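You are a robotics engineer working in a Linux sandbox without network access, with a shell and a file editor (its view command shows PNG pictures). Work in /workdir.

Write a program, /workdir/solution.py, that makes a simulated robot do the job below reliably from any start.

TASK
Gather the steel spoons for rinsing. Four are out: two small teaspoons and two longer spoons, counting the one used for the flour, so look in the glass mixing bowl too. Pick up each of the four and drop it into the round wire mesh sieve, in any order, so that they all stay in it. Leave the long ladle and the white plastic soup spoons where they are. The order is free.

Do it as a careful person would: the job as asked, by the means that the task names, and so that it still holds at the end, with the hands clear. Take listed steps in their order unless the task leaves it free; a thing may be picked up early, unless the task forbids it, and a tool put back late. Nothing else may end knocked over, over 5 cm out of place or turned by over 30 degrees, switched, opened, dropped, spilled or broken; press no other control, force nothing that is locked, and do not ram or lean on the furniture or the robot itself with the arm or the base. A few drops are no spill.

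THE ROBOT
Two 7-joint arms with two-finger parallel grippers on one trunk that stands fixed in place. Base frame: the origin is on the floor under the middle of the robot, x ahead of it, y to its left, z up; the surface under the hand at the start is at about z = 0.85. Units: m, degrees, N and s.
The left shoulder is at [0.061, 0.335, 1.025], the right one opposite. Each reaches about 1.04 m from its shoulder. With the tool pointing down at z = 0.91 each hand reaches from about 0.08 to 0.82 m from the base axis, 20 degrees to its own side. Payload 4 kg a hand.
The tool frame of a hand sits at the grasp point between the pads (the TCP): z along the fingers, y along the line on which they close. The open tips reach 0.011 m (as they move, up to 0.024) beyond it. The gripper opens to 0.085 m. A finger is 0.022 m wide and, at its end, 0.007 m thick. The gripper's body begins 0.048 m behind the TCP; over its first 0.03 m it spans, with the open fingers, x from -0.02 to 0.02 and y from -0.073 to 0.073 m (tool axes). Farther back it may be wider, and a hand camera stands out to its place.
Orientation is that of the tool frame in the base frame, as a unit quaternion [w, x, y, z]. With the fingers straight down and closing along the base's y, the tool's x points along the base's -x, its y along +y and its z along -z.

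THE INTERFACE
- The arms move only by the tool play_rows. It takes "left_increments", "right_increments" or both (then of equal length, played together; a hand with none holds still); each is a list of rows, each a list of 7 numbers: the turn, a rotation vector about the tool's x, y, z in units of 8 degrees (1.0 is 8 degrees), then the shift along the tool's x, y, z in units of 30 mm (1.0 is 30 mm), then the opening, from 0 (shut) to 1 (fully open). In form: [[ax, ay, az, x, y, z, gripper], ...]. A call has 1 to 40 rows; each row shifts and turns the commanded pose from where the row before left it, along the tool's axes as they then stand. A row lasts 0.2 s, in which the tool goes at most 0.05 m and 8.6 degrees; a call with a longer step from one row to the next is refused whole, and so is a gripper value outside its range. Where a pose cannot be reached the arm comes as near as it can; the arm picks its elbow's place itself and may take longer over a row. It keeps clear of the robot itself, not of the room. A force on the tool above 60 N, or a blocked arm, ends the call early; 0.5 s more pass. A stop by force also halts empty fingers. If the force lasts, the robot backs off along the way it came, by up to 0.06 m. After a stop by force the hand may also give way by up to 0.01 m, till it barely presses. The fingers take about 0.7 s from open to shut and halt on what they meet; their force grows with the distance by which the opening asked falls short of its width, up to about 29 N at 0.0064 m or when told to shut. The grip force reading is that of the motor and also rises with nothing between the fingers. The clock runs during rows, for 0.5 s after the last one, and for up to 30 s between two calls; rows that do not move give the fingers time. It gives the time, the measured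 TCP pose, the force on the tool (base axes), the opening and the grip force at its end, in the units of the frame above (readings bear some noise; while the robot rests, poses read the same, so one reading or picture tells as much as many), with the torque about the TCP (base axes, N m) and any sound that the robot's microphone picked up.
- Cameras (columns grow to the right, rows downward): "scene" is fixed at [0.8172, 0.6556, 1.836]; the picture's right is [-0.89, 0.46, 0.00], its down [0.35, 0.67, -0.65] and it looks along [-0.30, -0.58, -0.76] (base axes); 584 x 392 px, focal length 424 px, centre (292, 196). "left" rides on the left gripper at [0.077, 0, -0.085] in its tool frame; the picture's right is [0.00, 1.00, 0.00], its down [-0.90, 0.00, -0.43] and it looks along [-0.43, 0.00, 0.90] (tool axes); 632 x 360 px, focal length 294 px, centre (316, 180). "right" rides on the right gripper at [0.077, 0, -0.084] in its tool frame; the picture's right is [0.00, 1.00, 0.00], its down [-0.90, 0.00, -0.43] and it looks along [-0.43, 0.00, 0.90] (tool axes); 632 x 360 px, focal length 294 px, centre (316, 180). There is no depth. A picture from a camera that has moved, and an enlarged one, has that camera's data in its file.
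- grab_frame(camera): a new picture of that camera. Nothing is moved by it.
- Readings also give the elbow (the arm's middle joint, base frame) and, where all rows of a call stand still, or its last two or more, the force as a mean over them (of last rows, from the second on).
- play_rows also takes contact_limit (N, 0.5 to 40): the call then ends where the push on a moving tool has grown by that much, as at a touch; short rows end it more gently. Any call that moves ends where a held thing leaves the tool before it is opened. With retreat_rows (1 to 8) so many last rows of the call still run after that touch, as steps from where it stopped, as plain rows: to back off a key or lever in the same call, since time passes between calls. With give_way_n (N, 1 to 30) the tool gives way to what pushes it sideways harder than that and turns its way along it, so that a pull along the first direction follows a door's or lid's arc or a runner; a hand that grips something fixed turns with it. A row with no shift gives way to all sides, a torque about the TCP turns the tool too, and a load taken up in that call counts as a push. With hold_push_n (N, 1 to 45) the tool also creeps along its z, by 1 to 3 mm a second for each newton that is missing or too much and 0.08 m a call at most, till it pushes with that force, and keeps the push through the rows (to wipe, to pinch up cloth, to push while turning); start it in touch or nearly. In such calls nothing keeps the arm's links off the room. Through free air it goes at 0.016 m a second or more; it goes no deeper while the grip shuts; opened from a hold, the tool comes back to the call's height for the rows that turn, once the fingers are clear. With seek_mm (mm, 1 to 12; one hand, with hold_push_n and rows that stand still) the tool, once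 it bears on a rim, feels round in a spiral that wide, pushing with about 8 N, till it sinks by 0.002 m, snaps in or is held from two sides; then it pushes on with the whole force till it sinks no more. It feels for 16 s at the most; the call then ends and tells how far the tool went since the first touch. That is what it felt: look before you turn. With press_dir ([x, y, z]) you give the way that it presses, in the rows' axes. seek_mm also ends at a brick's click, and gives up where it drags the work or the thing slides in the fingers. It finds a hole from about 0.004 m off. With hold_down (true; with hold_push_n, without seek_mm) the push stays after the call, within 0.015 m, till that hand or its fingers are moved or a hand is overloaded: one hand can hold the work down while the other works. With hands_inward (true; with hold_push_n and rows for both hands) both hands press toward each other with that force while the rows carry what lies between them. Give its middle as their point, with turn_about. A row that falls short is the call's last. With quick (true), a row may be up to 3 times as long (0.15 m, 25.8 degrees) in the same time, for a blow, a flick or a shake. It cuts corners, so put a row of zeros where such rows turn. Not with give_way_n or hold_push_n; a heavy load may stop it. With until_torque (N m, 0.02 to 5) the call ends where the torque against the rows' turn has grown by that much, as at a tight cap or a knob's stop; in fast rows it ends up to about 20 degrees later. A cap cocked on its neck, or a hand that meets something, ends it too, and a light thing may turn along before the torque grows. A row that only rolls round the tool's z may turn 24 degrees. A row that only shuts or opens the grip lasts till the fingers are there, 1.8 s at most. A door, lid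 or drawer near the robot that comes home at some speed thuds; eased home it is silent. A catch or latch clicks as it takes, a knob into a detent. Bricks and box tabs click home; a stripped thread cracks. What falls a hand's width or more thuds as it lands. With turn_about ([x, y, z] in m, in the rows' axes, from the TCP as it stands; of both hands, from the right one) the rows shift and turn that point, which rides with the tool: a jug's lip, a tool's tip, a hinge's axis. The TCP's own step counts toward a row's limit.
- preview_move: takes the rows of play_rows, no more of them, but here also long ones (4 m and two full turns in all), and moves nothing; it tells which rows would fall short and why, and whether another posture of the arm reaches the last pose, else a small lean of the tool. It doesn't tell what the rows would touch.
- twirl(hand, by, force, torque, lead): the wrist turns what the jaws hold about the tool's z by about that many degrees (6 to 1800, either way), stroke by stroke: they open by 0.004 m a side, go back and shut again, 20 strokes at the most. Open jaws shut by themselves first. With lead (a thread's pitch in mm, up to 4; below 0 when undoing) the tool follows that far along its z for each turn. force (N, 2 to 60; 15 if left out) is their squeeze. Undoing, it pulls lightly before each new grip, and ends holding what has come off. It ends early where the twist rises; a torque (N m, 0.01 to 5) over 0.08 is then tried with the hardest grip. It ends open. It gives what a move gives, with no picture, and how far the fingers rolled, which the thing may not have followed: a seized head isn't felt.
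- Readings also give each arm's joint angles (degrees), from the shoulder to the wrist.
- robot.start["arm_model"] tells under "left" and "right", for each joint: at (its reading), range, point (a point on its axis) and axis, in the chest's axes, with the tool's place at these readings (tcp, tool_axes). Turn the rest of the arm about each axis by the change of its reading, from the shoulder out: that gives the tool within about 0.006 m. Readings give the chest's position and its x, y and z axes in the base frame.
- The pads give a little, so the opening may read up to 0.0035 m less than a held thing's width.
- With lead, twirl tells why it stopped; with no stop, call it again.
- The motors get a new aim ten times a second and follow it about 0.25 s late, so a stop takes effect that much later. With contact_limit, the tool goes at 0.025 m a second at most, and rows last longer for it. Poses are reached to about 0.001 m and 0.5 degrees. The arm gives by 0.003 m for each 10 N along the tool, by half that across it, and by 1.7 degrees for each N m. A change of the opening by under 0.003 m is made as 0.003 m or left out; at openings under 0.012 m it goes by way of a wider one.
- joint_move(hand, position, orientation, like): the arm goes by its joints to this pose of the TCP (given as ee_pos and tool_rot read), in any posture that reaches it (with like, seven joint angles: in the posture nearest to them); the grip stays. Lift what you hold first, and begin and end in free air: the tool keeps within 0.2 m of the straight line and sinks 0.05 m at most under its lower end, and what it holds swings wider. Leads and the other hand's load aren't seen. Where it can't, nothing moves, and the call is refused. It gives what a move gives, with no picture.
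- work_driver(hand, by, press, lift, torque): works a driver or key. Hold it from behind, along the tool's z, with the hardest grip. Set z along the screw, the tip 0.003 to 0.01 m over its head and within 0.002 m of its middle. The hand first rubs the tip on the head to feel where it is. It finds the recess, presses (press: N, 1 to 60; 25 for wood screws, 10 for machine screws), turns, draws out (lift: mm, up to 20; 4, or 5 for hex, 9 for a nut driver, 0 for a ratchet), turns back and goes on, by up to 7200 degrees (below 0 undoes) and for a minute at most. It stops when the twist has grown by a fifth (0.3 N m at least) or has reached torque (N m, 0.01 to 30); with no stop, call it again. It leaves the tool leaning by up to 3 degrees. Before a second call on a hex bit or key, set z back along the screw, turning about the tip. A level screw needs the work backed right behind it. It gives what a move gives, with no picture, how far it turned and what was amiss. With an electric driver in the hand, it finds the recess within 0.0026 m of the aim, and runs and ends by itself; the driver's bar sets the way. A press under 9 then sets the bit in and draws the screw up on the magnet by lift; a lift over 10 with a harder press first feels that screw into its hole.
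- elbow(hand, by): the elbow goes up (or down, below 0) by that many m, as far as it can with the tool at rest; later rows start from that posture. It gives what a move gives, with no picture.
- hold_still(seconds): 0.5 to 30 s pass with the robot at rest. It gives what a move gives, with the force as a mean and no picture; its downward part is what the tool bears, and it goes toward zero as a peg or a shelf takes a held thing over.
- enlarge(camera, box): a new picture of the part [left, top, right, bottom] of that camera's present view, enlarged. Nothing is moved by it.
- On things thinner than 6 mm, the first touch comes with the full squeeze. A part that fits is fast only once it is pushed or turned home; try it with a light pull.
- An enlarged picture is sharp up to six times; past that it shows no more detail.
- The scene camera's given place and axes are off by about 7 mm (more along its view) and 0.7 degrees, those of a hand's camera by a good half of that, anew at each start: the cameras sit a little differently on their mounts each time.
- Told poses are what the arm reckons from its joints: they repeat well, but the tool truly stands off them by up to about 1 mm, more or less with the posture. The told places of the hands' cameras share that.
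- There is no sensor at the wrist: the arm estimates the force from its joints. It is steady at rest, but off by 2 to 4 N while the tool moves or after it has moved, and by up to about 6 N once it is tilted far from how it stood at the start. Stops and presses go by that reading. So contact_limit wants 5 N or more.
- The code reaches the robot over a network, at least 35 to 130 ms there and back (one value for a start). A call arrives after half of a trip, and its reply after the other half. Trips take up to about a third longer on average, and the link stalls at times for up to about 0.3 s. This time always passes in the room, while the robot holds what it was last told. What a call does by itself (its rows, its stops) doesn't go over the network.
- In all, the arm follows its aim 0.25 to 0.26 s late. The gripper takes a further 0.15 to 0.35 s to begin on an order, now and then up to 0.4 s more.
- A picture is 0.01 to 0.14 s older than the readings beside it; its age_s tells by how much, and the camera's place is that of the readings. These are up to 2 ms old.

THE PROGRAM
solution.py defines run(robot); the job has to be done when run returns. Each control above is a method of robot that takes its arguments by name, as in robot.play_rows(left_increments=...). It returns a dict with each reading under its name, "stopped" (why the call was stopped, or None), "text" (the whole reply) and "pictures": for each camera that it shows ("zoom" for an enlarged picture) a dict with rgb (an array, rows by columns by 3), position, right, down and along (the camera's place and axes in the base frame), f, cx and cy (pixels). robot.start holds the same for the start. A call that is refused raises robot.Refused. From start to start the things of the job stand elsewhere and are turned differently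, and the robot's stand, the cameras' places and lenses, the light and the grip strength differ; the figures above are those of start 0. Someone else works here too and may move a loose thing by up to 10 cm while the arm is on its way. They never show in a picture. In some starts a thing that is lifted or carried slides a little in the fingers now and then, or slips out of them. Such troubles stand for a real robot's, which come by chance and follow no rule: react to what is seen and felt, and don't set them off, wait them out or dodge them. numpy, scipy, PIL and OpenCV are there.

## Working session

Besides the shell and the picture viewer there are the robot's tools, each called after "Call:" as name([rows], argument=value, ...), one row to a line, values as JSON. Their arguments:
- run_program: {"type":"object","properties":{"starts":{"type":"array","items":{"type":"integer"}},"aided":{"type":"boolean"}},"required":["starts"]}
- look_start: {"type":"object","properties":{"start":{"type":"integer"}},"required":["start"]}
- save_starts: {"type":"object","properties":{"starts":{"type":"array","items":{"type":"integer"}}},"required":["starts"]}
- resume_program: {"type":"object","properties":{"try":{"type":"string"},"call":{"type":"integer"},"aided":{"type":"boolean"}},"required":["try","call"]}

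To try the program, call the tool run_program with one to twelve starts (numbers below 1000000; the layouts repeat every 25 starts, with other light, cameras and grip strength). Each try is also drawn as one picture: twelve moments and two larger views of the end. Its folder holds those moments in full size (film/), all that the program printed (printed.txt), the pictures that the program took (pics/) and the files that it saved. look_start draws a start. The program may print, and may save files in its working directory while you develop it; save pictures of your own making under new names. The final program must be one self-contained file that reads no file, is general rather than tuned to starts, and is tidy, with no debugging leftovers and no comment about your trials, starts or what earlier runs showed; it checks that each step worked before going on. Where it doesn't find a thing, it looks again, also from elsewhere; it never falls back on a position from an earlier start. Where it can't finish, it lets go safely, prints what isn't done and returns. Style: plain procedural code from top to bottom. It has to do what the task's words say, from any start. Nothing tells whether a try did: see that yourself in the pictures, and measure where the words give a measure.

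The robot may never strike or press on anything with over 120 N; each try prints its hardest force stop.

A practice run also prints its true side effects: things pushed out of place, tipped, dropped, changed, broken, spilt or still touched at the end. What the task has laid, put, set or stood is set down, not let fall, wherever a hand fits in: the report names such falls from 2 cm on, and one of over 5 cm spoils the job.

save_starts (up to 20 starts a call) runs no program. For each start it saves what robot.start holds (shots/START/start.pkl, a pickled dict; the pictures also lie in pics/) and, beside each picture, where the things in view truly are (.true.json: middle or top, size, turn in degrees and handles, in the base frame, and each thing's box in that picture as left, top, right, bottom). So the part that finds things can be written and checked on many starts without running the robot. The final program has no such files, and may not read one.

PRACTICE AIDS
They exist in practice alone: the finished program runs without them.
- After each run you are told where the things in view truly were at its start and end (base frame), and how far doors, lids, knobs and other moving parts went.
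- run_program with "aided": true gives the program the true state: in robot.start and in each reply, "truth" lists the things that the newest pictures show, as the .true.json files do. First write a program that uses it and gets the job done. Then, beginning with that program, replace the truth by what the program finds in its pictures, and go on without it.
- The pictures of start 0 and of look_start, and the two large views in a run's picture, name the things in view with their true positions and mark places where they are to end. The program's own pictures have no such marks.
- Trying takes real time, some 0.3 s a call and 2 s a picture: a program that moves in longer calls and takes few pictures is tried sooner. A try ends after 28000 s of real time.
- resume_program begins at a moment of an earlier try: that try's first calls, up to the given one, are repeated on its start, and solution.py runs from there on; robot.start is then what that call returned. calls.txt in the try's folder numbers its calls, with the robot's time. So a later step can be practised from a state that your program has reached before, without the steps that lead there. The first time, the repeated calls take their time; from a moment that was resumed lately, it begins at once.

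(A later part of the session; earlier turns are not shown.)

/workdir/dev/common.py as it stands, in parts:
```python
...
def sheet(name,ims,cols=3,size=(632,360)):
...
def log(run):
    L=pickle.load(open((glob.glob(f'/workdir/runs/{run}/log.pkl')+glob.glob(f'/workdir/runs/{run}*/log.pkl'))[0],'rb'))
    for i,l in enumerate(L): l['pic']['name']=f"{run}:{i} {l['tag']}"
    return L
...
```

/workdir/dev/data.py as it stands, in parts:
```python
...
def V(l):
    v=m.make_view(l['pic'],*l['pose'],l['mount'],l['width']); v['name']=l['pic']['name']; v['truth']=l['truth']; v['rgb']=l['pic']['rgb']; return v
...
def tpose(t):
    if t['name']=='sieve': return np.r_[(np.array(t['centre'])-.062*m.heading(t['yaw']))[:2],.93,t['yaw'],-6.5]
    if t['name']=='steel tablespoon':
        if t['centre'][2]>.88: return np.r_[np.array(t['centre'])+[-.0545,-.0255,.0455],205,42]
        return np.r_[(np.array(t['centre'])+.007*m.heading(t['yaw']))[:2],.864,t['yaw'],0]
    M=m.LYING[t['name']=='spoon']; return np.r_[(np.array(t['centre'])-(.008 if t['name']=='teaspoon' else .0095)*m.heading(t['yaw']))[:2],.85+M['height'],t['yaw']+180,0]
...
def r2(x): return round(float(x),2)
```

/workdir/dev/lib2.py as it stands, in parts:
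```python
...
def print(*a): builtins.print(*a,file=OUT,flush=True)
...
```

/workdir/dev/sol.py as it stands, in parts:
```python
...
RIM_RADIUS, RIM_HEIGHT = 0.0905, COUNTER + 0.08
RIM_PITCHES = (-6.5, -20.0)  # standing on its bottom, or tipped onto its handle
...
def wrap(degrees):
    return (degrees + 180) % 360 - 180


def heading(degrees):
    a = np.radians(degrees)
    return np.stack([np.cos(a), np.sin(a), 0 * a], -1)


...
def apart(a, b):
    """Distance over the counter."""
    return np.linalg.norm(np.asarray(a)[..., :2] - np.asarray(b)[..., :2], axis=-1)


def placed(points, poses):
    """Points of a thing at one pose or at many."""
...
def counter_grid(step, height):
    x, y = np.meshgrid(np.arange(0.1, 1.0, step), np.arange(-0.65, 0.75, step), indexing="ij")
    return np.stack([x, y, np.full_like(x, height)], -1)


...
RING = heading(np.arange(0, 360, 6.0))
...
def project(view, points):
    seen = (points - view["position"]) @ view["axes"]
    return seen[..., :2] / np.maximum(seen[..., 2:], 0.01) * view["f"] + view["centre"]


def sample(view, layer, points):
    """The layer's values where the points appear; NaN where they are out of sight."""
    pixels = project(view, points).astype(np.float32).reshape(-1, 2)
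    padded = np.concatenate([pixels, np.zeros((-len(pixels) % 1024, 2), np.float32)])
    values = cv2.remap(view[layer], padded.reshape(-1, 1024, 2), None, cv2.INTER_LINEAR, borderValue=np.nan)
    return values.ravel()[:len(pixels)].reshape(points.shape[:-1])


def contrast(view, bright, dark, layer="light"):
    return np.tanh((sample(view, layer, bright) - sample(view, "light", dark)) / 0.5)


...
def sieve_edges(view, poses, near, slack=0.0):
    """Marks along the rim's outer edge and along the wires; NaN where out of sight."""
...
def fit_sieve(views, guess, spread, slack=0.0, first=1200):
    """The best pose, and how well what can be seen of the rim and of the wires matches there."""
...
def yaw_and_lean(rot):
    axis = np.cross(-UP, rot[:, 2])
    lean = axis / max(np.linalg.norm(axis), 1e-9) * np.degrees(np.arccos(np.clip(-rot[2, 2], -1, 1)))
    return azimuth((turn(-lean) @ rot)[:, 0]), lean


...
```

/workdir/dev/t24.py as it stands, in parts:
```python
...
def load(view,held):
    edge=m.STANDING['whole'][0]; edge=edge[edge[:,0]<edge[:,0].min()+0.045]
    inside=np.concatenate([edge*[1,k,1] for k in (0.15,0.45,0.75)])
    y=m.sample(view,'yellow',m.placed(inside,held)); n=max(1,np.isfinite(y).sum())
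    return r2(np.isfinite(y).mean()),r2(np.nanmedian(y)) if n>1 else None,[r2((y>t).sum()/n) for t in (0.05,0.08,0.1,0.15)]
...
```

```bash
cd /workdir && sed -n 620,1000p dev/sol.py
```

```text
def choose_grip(job, hand, spoon, attempt):
    """Where along the handle to grip and how to lean: as upright as the things beside it allow."""
    model, wanted = spoon["model"], (0.0, 0.01, -0.01)[attempt % 3]
    if model["standing"]:
        return 0.0, 17, 0
    sieve, others = placed(SIEVE_BODY, job["sieve"]), things_near(job["views"] + spoon["views"], spoon)

    def cost(grip):
        shift, tilt, roll = grip
        position, rot = grip_pose(hand, spoon, *grip)
        bite = handle_point(spoon, shift)[2] - COUNTER - 0.018 * abs(rot[2, 1])
        lacking = np.array([0.008 - clearance(position, rot, sieve), 0.004 - clearance(position, rot, others),
                            0.0045 - bite]).clip(0)
        return lacking @ [1000, 400, 1000] + abs(shift - wanted) / 0.02 + abs(tilt + 2) / 20 + abs(roll) / 8

    return min(itertools.product((0.0, -0.01, -0.02, 0.01, 0.02), range(-25, 26, 5), range(-20, 21, 5)), key=cost)


def refit(spoon, view):
    """Refine a spoon with a nearer view; None if it does not show there any more."""
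    model = spoon["model"]
    both = fit_spoon(spoon["views"] + [view], model, spoon["pose"], [0.005, 0.005, 0.008, 3, 5])
    pose, flat = both["pose"], COUNTER + model["height"]
    if abs(pose[2] - flat) < 0.007 and abs(pose[4]) < 7:
        pose = np.array([*pose[:2], flat, pose[3], 0])
    last = fit_spoon([view], model, pose, [0.004, 0.004, 0, 2, 0], first=600)
    return dict(last, views=both["views"]) if last["mark"] > 0.36 else None


def pick_up(job, hand, spoon, attempt):
    """Close in on the spoon, looking again on the way, and grip it. Gives its pose in the hand, or None."""
    grip = choose_grip(job, hand, spoon, attempt)
    position, rot = grip_pose(hand, spoon, *grip)
    here, here_rot = job["aim"][hand]
    if apart(here, position) > 0.08 or abs(wrap(azimuth(rot[:, 0]) - azimuth(here_rot[:, 0]))) > 40:
        if not travel(job, hand, np.array([*position[:2], max(TRAVEL_HEIGHT, position[2] + 0.15)]), rot):
            return None
    set_fingers(job, hand, 0.45 if spoon["model"]["standing"] else 0.27)
    for distance in (0.1, 0.03):
        if not move(job, hand, position - distance * rot[:, 2], rot):
            return None
        spoon = refit(spoon, look(job, hand))
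        if spoon is None:
            return None
        position, rot = grip_pose(hand, spoon, *grip)
    move(job, hand, position, rot, contact_limit=8)
    if np.linalg.norm(measured(job, hand)[0] - position) > 0.004:
        return None
    set_fingers(job, hand, 0.0)
    if not 0.001 < finger_gap(job, hand) < 0.023:
        set_fingers(job, hand, 0.3)
        return None
    origin, ahead = (placed(np.array([[0, 0, 0], [1, 0, 0]]), spoon["pose"]) - position) @ rot @ FLIP
    ahead = ahead - origin
    return np.array([origin[0], 0, origin[2], 180 * (ahead[0] < 0), np.degrees(np.arctan2(ahead[2], abs(ahead[0])))])


def tip_off(job, hand, model, held):
    """Turn the spoon over above the middle of the mixing bowl, so that its flour stays there, and back."""
    tip = FLIP @ placed(model["spine"][:1], held)[0]
    way = azimuth(job["bowl"] - SHOULDER[hand])
    yaw, lean = yaw_and_lean(job["aim"][hand][1])
    spin = np.copysign(165, wrap(yaw - way)) - wrap(yaw - way)
    sway = yaw_and_lean(tool(way, 50))[1] - lean
    for share in (0, 0.25, 0.5, 0.75, 1, 0.75, 0.5, 0.25, 0):
        rot = turn(lean + sway * share) @ tool(yaw + spin * share)
        if not move(job, hand, job["bowl"] + 0.05 * UP - rot @ tip, rot) and not holding(job, hand):
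            break


def step_inward(job, hand, model, held):
    """A step in from the counter's front edge, unless the sieve is in the way."""
    position, rot = job["aim"][hand]
    step = np.array([np.clip(WELL_INSIDE - position[0], 0, 0.06), 0, 0])
    sieve, spoon = placed(SIEVE_BODY, job["sieve"]), placed(model["spine"], held) @ FLIP @ rot.T + position
    gaps = [min(clearance(position + share * step, rot, sieve), apart(spoon[:, None] + share * step, sieve).min() - 0.02)
            for share in np.linspace(0, 1, 4)]
    return step * (min(gaps) >= min(gaps[0], 0.015))


def lift(job, hand, model, held):
    """Lift till all of the spoon is above the things on the counter. Gives its pose in the hand, or None."""
    position, rot = job["aim"][hand]
    if not move(job, hand, position - 0.02 * rot[:, 2] + 0.035 * UP + step_inward(job, hand, model, held), rot):
        return None
    for _ in range(3):
        view = from_hand(job, hand, look(job, hand))
        held = fit_in_hand(view, model, held)
        if model["standing"] and flour_load(view, model, held) > 0.3:
            tip_off(job, hand, model, held)
        position, rot = job["aim"][hand]
        if model["standing"]:
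            rot = tool(yaw_and_lean(rot)[0], 25)
        needed = CARRY_HEIGHT - position[2] - (placed(model["spine"], held) @ FLIP @ rot.T)[:, 2].min()
        if needed < 0.01 or not holding(job, hand):
            break
        if not move(job, hand, position + needed * UP + step_inward(job, hand, model, held), rot):
            return None
    return held if holding(job, hand) else None


# ---------------------------------------------------------------- dropping in

def drop_pose(job, hand, model, held, yaw):
    """The tool's pose with the spoon sloping into the sieve, its tip a little past the middle."""
    tip = placed(model["spine"][:1], held)[0]
    droop = np.degrees(np.arctan2(held[2] - tip[2], abs(held[0] - tip[0])))
    rot = tool(yaw, np.clip(droop - 35 if model["standing"] else 35 - droop, 0, 40))
    target = job["sieve"][:3] + 0.03 * heading(yaw + held[3] + 180) - 0.038 * UP
    rot = within_reach(hand, target - rot @ FLIP @ tip, rot)
    position = target - rot @ FLIP @ tip
    sieve = placed(SIEVE_BODY, job["sieve"])
    for _ in range(6):
        if clearance(position, rot, sieve) < 0.004:
            position = position + 0.005 * UP
    return position, rot


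def choose_drop(job, hand, model, held):
    """A direction that is easy for the arm and away from the other handles, most of all the sieve's own."""
    way = azimuth(job["sieve"][:3] - SHOULDER[hand])

    def cost(offset):
        position, rot = drop_pose(job, hand, model, held, way + offset)
        room = min([abs(wrap(way + offset + held[3] - handle)) for handle in job["handles"]] + [45])
        cramped = max(0.0, 0.14 - np.linalg.norm(wrist(hand, position, rot)[:2]))
        tipping = max(0.0, 80 - abs(wrap(way + offset + held[3] - job["sieve"][3])))
        return abs(offset) / 60 - room / 20 + tipping / 20 + 30 * cramped + 5 * abs(rot[2, 1])

    return way + min(range(-90, 91, 15), key=cost)


def lower_into_sieve(job, hand, model, held):
    """Bring the spoon down into the sieve, checking at each stage where the sieve and the spoon are."""
    yaw = choose_drop(job, hand, model, held)
    for above, back in ((0.115, 0.04), (0.065, 0.01), (0.0, 0.0)):
        position, rot = drop_pose(job, hand, model, held, yaw)
        position = position + above * UP - back * heading(yaw + held[3])
        there = move(job, hand, position, rot)
        if not there and above > 0.1 and holding(job, hand):
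            there = travel(job, hand, position + 0.045 * UP, rot) and move(job, hand, position, rot)
        if not there or not holding(job, hand):
            return False
        view = look(job, hand)
        if not follow_sieve(job, view):
            return False
        if above:
            held[:] = fit_in_hand(from_hand(job, hand, view), model, held)
    job["handles"].append(yaw + held[3])
    return True


def drop_in(job, hand, model, held):
    """Let the spoon go inside the sieve, finding the sieve anew if it has been moved."""
    for _ in range(3):
        if lower_into_sieve(job, hand, model, held):
            set_fingers(job, hand, 0.35)
            return finger_gap(job, hand) > 0.025 and rise(job, hand, TRAVEL_HEIGHT + 0.03)
        if not holding(job, hand) or not rise(job, hand, TRAVEL_HEIGHT + 0.06) or not refind_sieve(job, hand):
            break
    return False


def put_back(job, hand, position, rot):
    """Set a spoon that cannot be delivered down where it was taken from."""
    if travel(job, hand, position + 0.2 * UP, rot) and move(job, hand, position + 0.06 * UP, rot):
        move(job, hand, position + 0.001 * UP, rot, contact_limit=8)
    set_fingers(job, hand, 0.35)


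def fetch(job, spoon, attempt):
    """Take one spoon to the sieve. True if it was let go in there."""
    hand, model = spoon["hand"], spoon["model"]
    held = pick_up(job, hand, spoon, attempt)
    done = False
    if held is not None:
        taken_at = job["aim"][hand]
        held = lift(job, hand, model, held)
        done = held is not None and drop_in(job, hand, model, held)
        if holding(job, hand):
            put_back(job, hand, *taken_at)
    else:
        position, rot = job["aim"][hand]
        move(job, hand, position - 0.04 * rot[:, 2], rot)
    rise(job, hand)
    job["dropped"] += done
    return done


# ---------------------------------------------------------------- the job

def begin(robot):
    job = dict(robot=robot, reading=robot.start, aim={}, opening={}, mount={}, views=[], sieve=None, bowl=None,
               handles=[], dropped=0)
    for hand in SIDE:
        job["aim"][hand] = measured(job, hand)
        job["opening"][hand] = 1.0
        job["mount"][hand] = camera_mount(robot.start["pictures"][hand], *measured(job, hand))
    return job


def work_on(job, look_closely, place):
    """Fetch the spoon at a place, in up to three attempts. True if a spoon was seen there."""
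    for attempt in range(3):
        spoon = look_closely(job, place, attempt)
        if spoon is None:
            return attempt > 0
        if fetch(job, dict(spoon, hand=hand_for(place)), attempt):
            break
    return True


def run(robot):
    job = begin(robot)
    doubt, clear = 0, False
    for shift in SURVEY_SHIFTS:
        views = job["views"] = survey(job, shift)
        sieve, bowl = find_sieve(views), find_mixing_bowl(views)
        job["bowl"] = job["bowl"] if bowl is None else bowl
        if sieve is None or job["bowl"] is None:
            continue
        job["sieve"] = sieve
        sightings = outside_sieve(job, [s for view in views for s in spot_lying(view)], 0.55 if doubt else 0.72)[:6]
        sightings.sort(key=lambda s: (s["mark"] < 0.72, s["model"]["name"] != "teaspoon"))
        seen = [work_on(job, look_over, spoon["pose"]) for spoon in sightings]
        seen.append(work_on(job, look_in_bowl, job["bowl"]))
        clear = not any(seen)
        doubt += clear
        if clear and (job["dropped"] >= SPOON_COUNT or doubt == 3):
            break
    for hand in SIDE:
        rise(job, hand)
    if job["sieve"] is None:
        print("Not done: the sieve or the mixing bowl was not found.")
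    elif job["dropped"] < SPOON_COUNT:
        print(f"Not done: only {job['dropped']} of the {SPOON_COUNT} spoons were dropped into the sieve.")
    elif not clear:
        print("Not done: a steel spoon may still lie outside the sieve.")
    else:
        print("All four spoons were dropped into the sieve, and none is left outside it.")
```

```bash
cd /workdir && cat dev/debug.py dev/force.py dev/build.sh dev/common.py dev/data.py dev/tv.sh; for f in t31 t33 t34 t28; do echo "== $f"; cat dev/$f.py; done; ls runs; ls /tmp/*.pkl
```

```text
# ======== debug wrapper (development only)
import pickle as _pk, time as _tm
_OUT=open('trace.txt','w'); _LOG=[]; _TAG=['']
def _p(*a): print(*a,file=_OUT,flush=True)
def _f(x):
    if isinstance(x,dict) and 'model' in x: return f"<{x['model']['name']}{'S' if x['model']['standing'] else ''} {_f(x['pose'])} {x['mark']:.2f}>"
    if isinstance(x,np.ndarray): return '['+' '.join(f'{v:.4f}' if abs(v)<2 and i<3 else f'{v:.1f}' for i,v in enumerate(x.ravel()[:7]))+']'
    if isinstance(x,(list,tuple)): return '('+', '.join(_f(v) for v in x[:8])+')'
    if isinstance(x,(float,np.floating)): return f'{x:.3f}'
    if isinstance(x,dict): return '{}'
    return str(x)
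def _wrap(name,tag=False,show=True):
    fn=globals()[name]
    def w(*a,**k):
        if tag: _TAG.append(name); _p('>',name)
        try: r=fn(*a,**k)
        finally:
            if tag: _TAG.pop()
        if show: _p('  =',name,_f(r))
        return r
    globals()[name]=w
for _n in ('survey','look_over','look_in_bowl','refind_sieve','pick_up','lift','lower_into_sieve','put_back','tip_off'): _wrap(_n,True,_n!='survey')
for _n in ('camera_mount','find_sieve','find_mixing_bowl','spot_standing','outside_sieve','choose_grip','choose_drop','refit','fit_in_hand','flour_load','fetch'): _wrap(_n)
def _mv(name):
    fn=globals()[name]
    def w(job,hand,*a,**k):
        r=fn(job,hand,*a,**k); d=job['reading']
        bad=r is not None and not r
        _p('   ',hand[0],name,_f(a[0]),(round(yaw_and_lean(a[1])[0]) if len(a)>1 else ''),'w',d[hand+'_gripper_width'],'t',d['clock'],d.get('heard','') or '',
           f"FAIL at {_f(measured(job,hand)[0])} {d['stopped']} {np.round(d[hand+'_joint angles']).astype(int).tolist()} {d[hand+'_contact_force']}" if bad else '')
        return r
    globals()[name]=w
for _n in ('move','travel','set_fingers'): _mv(_n)
def look(job,hand):
    r=job['robot'].grab_frame(camera=hand); pic=r['pictures'][hand]; T=r.get('truth',[])
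    _LOG.append(dict(tag=_TAG[-1],hand=hand,pic=pic,truth=T,pose=measured(job,hand),width=finger_gap(job,hand),mount=job['mount'][hand]))
    _p('    look',len(_LOG)-1,*([f"{t['name'][:3]}{t['centre']}{t['yaw']:.0f}/{t['tilt']}" for t in T if t['name'] in ('teaspoon','spoon','steel tablespoon','sieve')] if _TAG[-1]!='survey' else []))
    return make_view(pic,*measured(job,hand),job['mount'][hand],finger_gap(job,hand))
_fs=follow_sieve
def follow_sieve(job,view):
    p,rim,_=fit_sieve([view],job['sieve'],[.008,.008,0,3,0]); r=_fs(job,view); _p('  = follow',_f(p),f'{rim:.2f}','' if r else 'FAIL'); return r
_run=run
def run(robot):
    try: _run(robot)
    finally: _pk.dump(_LOG,open('log.pkl','wb'))


# ======== practice harness: let the spoon go at a random moment of some carries
_rng=np.random.default_rng(); _LEFT=[3]; _ARM=[None]
_pick=pick_up
def pick_up(job,hand,spoon,attempt):
    r=_pick(job,hand,spoon,attempt); _ARM[0]=None
    if r is not None and _LEFT[0]>0 and _rng.random()<0.6: _ARM[0]=int(_rng.choice([1,2,2]))
    return r
_move=move
def move(job,hand,position,rot,**k):
    if _ARM[0] is not None and holding(job,hand):
        if _ARM[0]==0:
            _ARM[0]=None; _LEFT[0]-=1
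            rows=rows_to(job,hand,position,within_reach(hand,position,rot))[:38]; n=int(_rng.integers(0,max(1,len(rows)-2)))
            rows=rows[:n+4]
            for r in rows[n:]: r[6]=0.3
            job['reading']=job['robot'].play_rows(**{hand+'_increments':rows+[[0,0,0,0,0,0,0.3]]})
            job['reading']=job['robot'].play_rows(**{hand+'_increments':[[0,0,0,0,0,0,0.0]]})
            job['aim'][hand]=measured(job,hand); _p('!! FORCED SLIP at',_f(job['aim'][hand][0]))
            return False
        _ARM[0]-=1
    return _move(job,hand,position,rot,**k)
cd /workdir; cat dev/sol.py dev/debug.py > solution.py; python -m py_compile solution.py && echo built
import pickle, json, numpy as np, cv2
def load(s): return pickle.load(open(f'/workdir/shots/{s}/start.pkl','rb'))
def truth(s):
    out={}
    for c in ('scene','left','right'):
        for t in json.load(open(f'/workdir/shots/{s}/pics/000_{c}.true.json'))['things']:
            out[(t['name'],tuple(t['centre']))]=t
    return list(out.values())
def save(n,rgb): cv2.imwrite(f'/workdir/out/{n}.png',np.ascontiguousarray(rgb[...,::-1]) if rgb.ndim==3 else rgb)
def ray(p,u,v):
    d=np.array(p['along'])+np.array(p['right'])*(u-p['cx'])/p['f']+np.array(p['down'])*(v-p['cy'])/p['f']
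    return np.array(p['position']),d/np.linalg.norm(d)
def tri(rays):
    A=np.zeros((3,3));b=np.zeros(3)
    for o,d in rays:
        M=np.eye(3)-np.outer(d,d);A+=M;b+=M@o
    x=np.linalg.solve(A,b)
    return x,[float(np.linalg.norm(np.cross(x-o,d))) for o,d in rays]
import glob, os
def pic(path):
    p=json.load(open(path[:-4]+'.json')); p={k:(np.array(v) if isinstance(v,list) else v) for k,v in p.items()}
    p['rgb']=cv2.imread(path)[...,::-1].copy(); p['name']=path; return p
def pics(run,pat='*'): return [pic(f) for f in sorted(glob.glob(f'/workdir/runs/{run}*/pics/{pat}.png'))]
def sheet(name,ims,cols=3,size=(632,360)):
    out=[]
    for im in ims:
        if isinstance(im,dict):
            lab=os.path.basename(im.get('name','')); im=im['rgb']
        else: lab=''
        if im.ndim==2: im=np.dstack([im]*3)
        k=min(size[0]/im.shape[1],size[1]/im.shape[0])
        if abs(k-1)>1e-3: im=cv2.resize(im,(int(im.shape[1]*k),int(im.shape[0]*k)),interpolation=cv2.INTER_AREA)
        c=np.zeros((size[1],size[0],3),np.uint8); c[:im.shape[0],:im.shape[1]]=im
        cv2.putText(c,lab,(3,12),0,0.45,(255,255,0),1); out.append(c)
    while len(out)%cols: out.append(out[0]*0)
    save(name,np.vstack([np.hstack(out[i:i+cols]) for i in range(0,len(out),cols)]))
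def proj(p,X):
    d=np.asarray(X,float)-p['position']; z=d@p['along']
    return np.stack([p['cx']+p['f']*(d@p['right'])/z,p['cy']+p['f']*(d@p['down'])/z],-1)
def named(run): return {os.path.basename(p['name'])[:-4]:p for p in pics(run)}
def log(run):
    L=pickle.load(open((glob.glob(f'/workdir/runs/{run}/log.pkl')+glob.glob(f'/workdir/runs/{run}*/log.pkl'))[0],'rb'))
    for i,l in enumerate(L): l['pic']['name']=f"{run}:{i} {l['tag']}"
    return L
from scipy.spatial.transform import Rotation as Rot
def tcp(d,h):
    w,x,y,z=d[h+'_tool_rot']; return np.array(d[h+'_ee_pos']),Rot.from_quat([x,y,z,w]).as_matrix()
import sys; sys.path.insert(0,'/workdir/dev')
from common import *
import sol as m, time
from sol import wrap
RUNS=[os.path.basename(d) for d in sorted(glob.glob('/workdir/runs/008_*'))]
def V(l):
    v=m.make_view(l['pic'],*l['pose'],l['mount'],l['width']); v['name']=l['pic']['name']; v['truth']=l['truth']; v['rgb']=l['pic']['rgb']; return v
def draw(v,items,gain=.7):
    im=(255*(v['rgb']/255.)**gain).astype(np.uint8).copy()
    for pts,col,lab in items:
        uv=m.project(v,pts)
        for u,w in uv:
            if 0<=u<630 and 0<=w<358: im[int(round(w)):int(round(w))+2,int(round(u)):int(round(u))+2]=col
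        if lab: cv2.putText(im,lab,tuple(int(a) for a in np.clip(uv.mean(0)+[8,0],10,[590,350])),0,.45,col,1)
    return dict(rgb=im,name=v.get('name',''))
def tpose(t):
    if t['name']=='sieve': return np.r_[(np.array(t['centre'])-.062*m.heading(t['yaw']))[:2],.93,t['yaw'],-6.5]
    if t['name']=='steel tablespoon':
        if t['centre'][2]>.88: return np.r_[np.array(t['centre'])+[-.0545,-.0255,.0455],205,42]
        return np.r_[(np.array(t['centre'])+.007*m.heading(t['yaw']))[:2],.864,t['yaw'],0]
    M=m.LYING[t['name']=='spoon']; return np.r_[(np.array(t['centre'])-(.008 if t['name']=='teaspoon' else .0095)*m.heading(t['yaw']))[:2],.85+M['height'],t['yaw']+180,0]
def tmodel(t): return {'teaspoon':m.LYING[0],'spoon':m.LYING[1],'steel tablespoon':m.STANDING if t['centre'][2]>.88 else m.LYING[2]}[t['name']]
SP=('teaspoon','spoon','steel tablespoon')
def r2(x): return round(float(x),2)
# compact trace: tv.sh run from to [things to keep]
grep -v "set_fingers 1.000" /workdir/runs/$1/trace.txt | sed -n "$2,$3p" | python3 -c "
import sys,re
keep='$4'.split(',')
for l in sys.stdin:
    l=l.rstrip()
    l=re.sub(r'(tea|spo|ste|sie)\[[^\]]*\]\S*\s?',lambda m:m.group(0).replace(', ',',') if m.group(1) in keep else '',l)
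    print(l[:230])
"
== t31
from data import *
from sol import *
sets=[]
for d in sorted(glob.glob('/workdir/runs/01[23]_*')+glob.glob('/workdir/runs/009_*')):
    L=log(os.path.basename(d)); i=0; ns=0
    while i<len(L):
        t=L[i]['tag']; j=i
        while j<len(L) and L[j]['tag']==t and j-i<(6 if t=='survey' else 2): j+=1
        if t in('survey','refind_sieve') and j-i>1:
            T=[t for l in L[i:j] for t in l['truth'] if t['name']=='sieve']
            ns+=t=='survey'
            if T and (t!='survey' or ns<=2 or d.endswith('80')) and not (d.endswith('83') and ns>2): sets.append((d[-11:],t[:3],i,[{k:l[k] for k in('pic','pose','mount','width','truth')} for l in L[i:j]],T[0]))
        i=j
pickle.dump(sets,open('/tmp/sets.pkl','wb')); print(len(sets))
== t33
from data import *
sets=pickle.load(open('/tmp/sets.pkl','rb'))
fs=m.fit_sieve; LOG=[]
def spy(*a,**k):
    r=fs(*a,**k)
    if not k.get('slack'): LOG.append(r)
    return r
m.fit_sieve=spy; good=[]; false=[]
for name,tag,i,ls,T in sets:
    vs=[V(l) for l in ls]; LOG.clear(); t=time.time(); P=m.find_sieve(vs); t=time.time()-t; c=tpose(T)
    false+=[(r2(r),r2(w)) for p,r,w in LOG if m.apart(p,c)>.03 or abs(wrap(p[3]-c[3]))>15]
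    if P is None: print('NONE',name,tag,i,T['tilt'],[(r2(m.apart(p,c)),r2(r),r2(w)) for p,r,w in LOG][:6]); continue
    r,w=[(r,w) for p,r,w in LOG if p is P][0]; good.append((r,w,t))
    if m.apart(P,c)>.004 or abs(wrap(P[3]-c[3]))>3 or r+w<.9 or len(LOG)>2: print(name,tag,i,T['tilt'],r2(1e3*m.apart(P,c)),r2(wrap(P[3]-c[3])),r2(P[4]),r2(r),r2(w),len(LOG))
print(np.min(good,0),np.median(good,0)); print(sorted(false,key=lambda f:-sum(f))[:6])
== t34
from data import *
sets=pickle.load(open('/tmp/sets.pkl','rb')); ims=[]
for name,tag,i,ls,T in sets:
    if (name,i) in (('009_start20',48),('013_start76',49),('013_start78',30)):
        vs=[V(l) for l in ls]; c=tpose(T)
        if T['tilt']>10: c=c+np.r_[-.009*m.heading(c[3])[:2],0.003,0,-13]
        P,r,w=m.fit_sieve(vs,c,[.008,.008,.004,3,4]); print(name,P.round(3),r2(r),r2(w))
        vs.sort(key=lambda v:-np.isfinite(m.sieve_edges(v,P,P)[0]).sum())
        for v in vs[:2]:
            r,w=m.sieve_edges(v,P,P); pts=m.placed(m.RING*(m.RIM_RADIUS),P); W=m.placed(m.WIRES,P)
            u=m.project(v,P[:3]+.04*m.heading(P[3])).astype(int); x0=int(np.clip(u[0]-130,0,372)); y0=int(np.clip(u[1]-100,0,160))
            im=cv2.resize(v['rgb'][y0:y0+200,x0:x0+260],None,fx=2,fy=2,interpolation=cv2.INTER_CUBIC)
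            for Q,k in ((pts,r),(W,w)):
                for q,kk in zip(m.project(v,Q),k):
                    if np.isfinite(kk): cv2.circle(im,(int((q[0]+.5-x0)*2),int((q[1]+.5-y0)*2)),1,(0,255,0) if kk>.3 else (255,0,0),-1)
            ims.append(im)
sheet('a',ims,3,(520,400))
== t28
from data import *
rng=np.random.default_rng(1); R=[]; ims=[]
for d in sorted(glob.glob('/workdir/runs/012_*')):
    L=log(os.path.basename(d)); k=0
    for i,l in enumerate(L):
        if l['tag']!='lower_into_sieve': k=0; continue
        T=[t for t in l['truth'] if t['name']=='sieve']
        if not T: continue
        v=V(l); P0=tpose(T[0])
        def marks(P0):
            P,_,_=m.fit_sieve([v],P0,[.008,.008,0,3,0]); r,w=m.sieve_edges(v,P,P)
            return np.isfinite(r).sum(),np.nansum(r),np.isfinite(w).sum(),np.nansum(w),m.apart(P,P0)
        t=marks(P0); F=[f for f in [marks(P0+np.r_[rng.uniform(.025,.1)*m.heading(rng.uniform(0,360)),0,0]) for _ in range(4)]]
        R.append((k,l['hand']=='right',t,F)); k+=1
        if d.endswith('72') and len(ims)<12: ims.append(l['pic'])
pickle.dump(R,open('/tmp/R.pkl','wb'))
for right in (0,1):
  for k in range(3):
    T=np.array([r[2] for r in R if r[0]==k and r[1]==right]); F=np.concatenate([r[3] for r in R if r[0]==k and r[1]==right])
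    pc=lambda x:np.percentile(x,[0,10,50,90,100]).round(2)
    print(right,k,len(T),'n',pc(T[:,0]),'rim',pc(T[:,1]/np.maximum(12,T[:,0])),'false',pc(F[:,1]/np.maximum(12,F[:,0]))[2:],'nfalse',pc(F[:,0])[:2],'err',pc(T[:,4]*1e3)[2:])
sheet('a',ims,6,(316,180))
003_start0
004_start0
005_start0
006_start0
007_start1
007_start10
007_start11
007_start12
007_start15
007_start3
007_start5
007_start6
008_start1
008_start10
008_start11
008_start13
008_start14
008_start15
008_start16
008_start19
008_start23
008_start24
008_start4
008_start7
009_start2
009_start20
009_start24
010_start2
011_start24
012_start58
012_start59
012_start67
012_start68
012_start71
012_start72
012_start73
012_start74
013_start75
013_start76
013_start78
013_start80
013_start81
013_start83
/tmp/R.pkl
/tmp/held.pkl
/tmp/sets.pkl
```

```bash
cd /workdir/dev && cat > t35.py <<'EOF'
from data import *
from sol import *
sets=pickle.load(open('/tmp/sets.pkl','rb')); print(len(sets))
out=[]
for name,tag,i,ls,T in sets:
    views=[V(l) for l in ls]; c=tpose(T)
    cells = counter_grid(0.008, RIM_HEIGHT).reshape(-1, 1, 3)
    ring, marks, seen = RING[::3], 0, 0
    for view in views:
        rim = contrast(view, cells + 0.078 * ring, cells + 0.104 * ring, "peak")
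        mesh = np.minimum(sample(view, "grain", cells + 0.06 * ring) / 0.04, 1)
        marks = marks + np.nan_to_num(rim).mean(1) + np.nan_to_num(mesh - 0.5).mean(1)
        seen = seen + np.isfinite(rim).mean(1)
    marks = marks / np.maximum(seen, 1)
    for k in range(4):
        middle = cells[marks.argmax(), 0]; cm=marks.max()
        marks[apart(cells[:, 0], middle) < 0.05] = -np.inf
        fits = []
        for pitch in RIM_PITCHES:
            guesses = [[*middle, yaw, pitch] for yaw in range(0, 360, 10)]
            rough = fit_sieve(views, guesses, [0.025, 0.025, 0, 5, 0], slack=0.004, first=5000)[0]
            fits.append(fit_sieve(views, rough, [0.008, 0.008, 0.004, 4, 5]))
        pose, rim, wires = max(fits, key=lambda fit: fit[1] + fit[2])
        per=[]
        for v in views:
            P,_,_=fit_sieve([v],pose,[.006,.006,0,2,0],first=500); r,w=sieve_edges(v,P,P)
            g=np.minimum(sample(v,'grain',placed(RING*0.06,P))/0.04,1)
            per.append((np.nansum(r),np.isfinite(r).sum(),np.nansum(w),np.isfinite(w).sum(),np.nansum(g),np.isfinite(g).sum()))
        out.append(dict(name=name,tag=tag,i=i,k=k,cm=cm,true=bool(apart(pose,c)<.02 and abs(wrap(pose[3]-c[3]))<12),d=apart(pose,c),rim=rim,wires=wires,per=np.array(per),tilt=T['tilt']))
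pickle.dump(out,open('/tmp/t35.pkl','wb'))
EOF
time python t35.py
cat > t36.py <<'EOF'
from data import *
out=pickle.load(open('/tmp/t35.pkl','rb'))
def f(o):
    s=o['per'].sum(0); return s[0]/max(12,s[1]),s[2]/max(10,s[3]),s[4]/max(12,s[5])
T=sorted([o for o in out if o['true']],key=lambda o:sum(f(o)[:2])); F=sorted([o for o in out if not o['true']],key=lambda o:-sum(f(o)[:2]))
print(len(T),len(F))
for o in T[:10]+F[:10]: print(o['true'],o['name'],o['tag'],o['i'],o['k'],'cm',r2(o['cm']),'d',r2(o['d']),'joint',r2(o['rim']),r2(o['wires']),'per',[r2(x) for x in f(o)],o['per'].sum(0)[[1,3]],o['tilt'])
got={(o['name'],o['i']) for o in T}; print([k for k in {(o['name'],o['i']) for o in out} if k not in got])
EOF
python t36.py
```

```text
48
63 129
True 013_start78 ref 51 3 cm 1.08 d 0.02 joint -0.14 0.35 per [-0.09, 0.42, 1.0] [83. 75.] 3
True 013_start80 ref 63 1 cm 1.04 d 0.02 joint -0.02 0.35 per [0.02, 0.35, 0.91] [84. 80.] 3
True 013_start80 ref 51 3 cm 1.01 d 0.01 joint 0.61 -0.1 per [0.65, -0.08, 0.94] [104.  38.] 16
True 013_start78 ref 28 0 cm 1.28 d 0.01 joint 0.28 0.4 per [0.29, 0.48, 0.94] [110.  46.] 15
True 013_start78 ref 38 0 cm 1.28 d 0.01 joint 0.3 0.47 per [0.34, 0.48, 0.93] [110.  43.] 15
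True 009_start20 sur 48 0 cm 1.28 d 0.01 joint 0.16 0.55 per [0.3, 0.62, 0.97] [153. 103.] 15
True 012_start58 ref 37 3 cm 0.89 d 0.02 joint 0.12 0.36 per [0.26, 0.66, 0.96] [112.  63.] 0
True 013_start80 ref 51 0 cm 1.25 d 0.01 joint 0.51 0.54 per [0.55, 0.58, 0.94] [105.  36.] 16
True 012_start58 ref 31 2 cm 0.91 d 0.01 joint 0.4 0.69 per [0.42, 0.72, 0.96] [113.  60.] 0
True 013_start80 sur 6 3 cm 1.06 d 0.0 joint 0.33 0.48 per [0.44, 0.75, 0.91] [96. 57.] 0
False 012_start58 ref 34 1 cm 1.01 d 0.46 joint 0.61 -0.08 per [0.93, -0.07, 0.95] [46. 54.] 0
False 012_start73 sur 0 2 cm 1.18 d 0.51 joint 0.73 -0.04 per [0.78, 0.06, 0.77] [45. 66.] 0
False 012_start74 sur 39 2 cm 0.99 d 0.52 joint 0.63 -0.08 per [0.67, 0.01, 0.48] [53. 75.] 0
False 013_start78 ref 30 0 cm 1.16 d 0.48 joint 0.61 -0.1 per [0.7, -0.11, 0.63] [55. 64.] 15
False 012_start71 sur 42 3 cm 1.06 d 0.54 joint 0.54 -0.07 per [0.53, 0.05, 1.0] [ 60. 106.] 3
False 012_start58 ref 31 1 cm 0.96 d 0.44 joint 0.61 0.0 per [0.71, -0.13, 0.96] [44. 16.] 0
False 013_start80 sur 24 2 cm 1.05 d 0.7 joint 0.61 -0.1 per [0.58, -0.01, 0.93] [ 60. 104.] 0
False 012_start58 ref 37 1 cm 0.96 d 0.44 joint 0.53 0.01 per [0.76, -0.22, 0.97] [44. 16.] 0
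False 009_start20 sur 48 1 cm 1.21 d 0.55 joint 0.47 -0.12 per [0.58, -0.05, 0.99] [ 77. 109.] 15
False 013_start80 sur 18 3 cm 0.98 d 0.03 joint -0.07 0.2 per [0.08, 0.42, 0.9] [72. 52.] 0
[('013_start78', 30)]
real	8m21.577s
user	8m7.546s
sys	0m22.308s
```

```bash
cd /workdir/dev && cat > t37.py <<'EOF'
from data import *
L=log('013_start78'); ims=[]
for i in (28,29,30,31,38,39):
    l=L[i]; print(i,l['tag'],l['pose'][0].round(3),np.round(m.yaw_and_lean(l['pose'][1])[0]),m.yaw_and_lean(l['pose'][1])[1].round(),[(t['centre'],t['yaw'],t['tilt']) for t in l['truth'] if t['name']=='sieve']); ims.append(l['pic'])
sheet('a',ims,3,(474,270))
EOF
python t37.py
```

```text
28 refind_sieve [ 0.389 -0.148  1.2  ] -57.0 [-9. -6.  0.] [([0.378, -0.071, 0.889], 85.0, 15)]
29 refind_sieve [ 0.41  -0.047  1.2  ] -58.0 [-8. -5.  0.] [([0.378, -0.071, 0.889], 85.0, 15)]
30 refind_sieve [ 0.409 -0.248  1.199] -57.0 [-22. -13.   0.] [([0.378, -0.071, 0.889], 85.0, 15)]
31 refind_sieve [ 0.49  -0.147  1.2  ] -57.0 [-16. -12.   0.] [([0.378, -0.071, 0.889], 85.0, 15)]
38 refind_sieve [ 0.389 -0.148  1.2  ] -57.0 [-9. -6.  0.] [([0.378, -0.071, 0.889], 85.0, 15)]
39 refind_sieve [ 0.41  -0.047  1.2  ] -57.0 [-9. -6.  0.] [([0.378, -0.071, 0.889], 85.0, 15)]
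```

View /workdir/out/a.png

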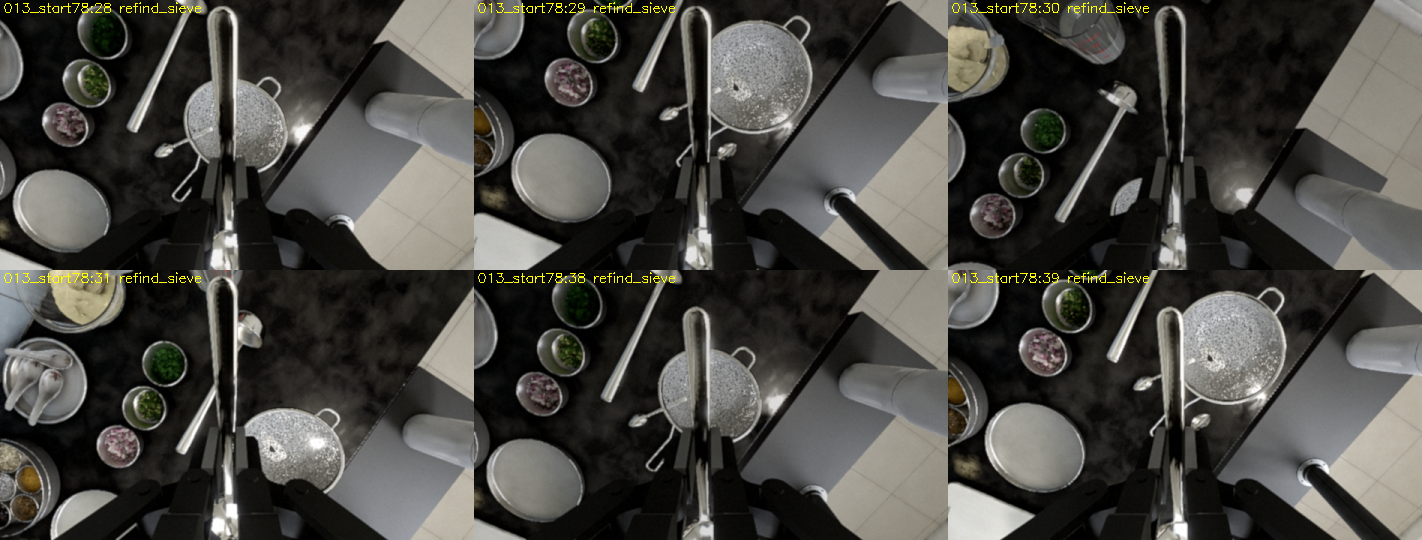

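```bash
cd /workdir/dev && grep -E "follow|refind|find_sieve|fetch" ../runs/013_start78/trace.txt | cut -c1-120 | head -50; cat > t38.py <<'EOF'
from data import *
L=log('013_start78'); vs=[V(L[i]) for i in (28,29,31,38,39)]; c=tpose([t for t in L[28]['truth'] if t['name']=='sieve'][0]); print(c)
for sub in (vs,vs[:2],vs[1:2]):
  for pitch in (-20,):
    g=c+np.r_[-.009*m.heading(c[3])[:2],0.003,0,0]; g[4]=pitch
    P,r,w=m.fit_sieve(sub,g,[.015,.015,.015,5,10],first=6000); print(P.round(3),r2(r),r2(w))
ims=[]
P,r,w=m.fit_sieve(vs,g,[.015,.015,.015,5,10],first=6000)
for v in vs[:3]:
    r,w=m.sieve_edges(v,P,P); pts=m.placed(m.RING*(m.RIM_RADIUS),P); W=m.placed(m.WIRES,P)
    u=m.project(v,P[:3]+.04*m.heading(P[3])).astype(int); x0=int(np.clip(u[0]-120,0,392)); y0=int(np.clip(u[1]-120,0,120))
    im=cv2.resize(v['rgb'][y0:y0+240,x0:x0+240],None,fx=2,fy=2,interpolation=cv2.INTER_CUBIC)
    for Q,k in ((pts,r),(W,w)):
        for q,kk in zip(m.project(v,Q),k):
            if np.isfinite(kk): cv2.circle(im,(int((q[0]+.5-x0)*2),int((q[1]+.5-y0)*2)),1,(0,255,0) if kk>.3 else (255,0,0),-1)
    ims.append(im)
sheet('a',ims,3,(480,480))
EOF
python t38.py
```

```text
  = find_sieve [0.3694 -0.1472 0.9301 89.2 -6.8]
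  = fetch False
  = fetch False
  = fetch False
  = follow [0.3692 -0.1474 0.9301 90.2 -6.8] 0.07 FAIL
> refind_sieve
  = find_sieve None
  = find_sieve None
  = find_sieve None
  = refind_sieve False
  = fetch False
  = follow [0.3684 -0.1456 0.9301 87.9 -6.8] 0.08 FAIL
> refind_sieve
  = find_sieve [0.3752 -0.1238 0.9330 85.8 -18.4]
  = refind_sieve True
  = follow [0.3746 -0.1243 0.9330 86.0 -18.4] 0.70 
  = follow [0.3739 -0.1243 0.9330 86.1 -18.4] 0.48 
  = follow [0.3746 -0.1266 0.9330 85.7 -18.4] 0.43 
  = fetch True
  = follow [0.3708 -0.1403 0.9330 84.4 -18.4] 0.41 
  = follow [0.3669 -0.1419 0.9330 85.3 -18.4] 0.26 FAIL
> refind_sieve
  = find_sieve [0.3723 -0.1458 0.9318 84.7 -6.4]
  = refind_sieve True
  = follow [0.3710 -0.1460 0.9318 85.1 -6.4] 0.79 
  = follow [0.3713 -0.1450 0.9318 84.6 -6.4] 0.80 
  = follow [0.3722 -0.1449 0.9318 85.3 -6.4] 0.94 
  = fetch True
  = find_sieve [0.3708 -0.1467 0.9294 85.4 -6.8]
  = follow [0.3696 -0.1437 0.9294 85.8 -6.8] 0.78 
  = follow [0.3699 -0.1426 0.9294 86.3 -6.8] 0.81 
  = follow [0.3693 -0.1426 0.9294 86.4 -6.8] 0.80 
  = fetch True
  = fetch False
  = follow [0.3690 -0.1443 0.9294 85.0 -6.8] 0.68 
  = follow [0.3699 -0.1442 0.9294 85.4 -6.8] 0.80 
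  = follow [0.3696 -0.1445 0.9294 85.7 -6.8] 0.92 
  = fetch True
  = find_sieve [0.3701 -0.1472 0.9313 84.5 -7.0]
[ 0.37259634 -0.13276407  0.93       85.         -6.5       ]
[  0.376  -0.124   0.938  86.564 -22.187] 0.38 0.36
[  0.376  -0.123   0.936  85.856 -19.06 ] 0.33 0.38
[  0.373  -0.124   0.936  86.994 -13.762] 0.43 0.1
```

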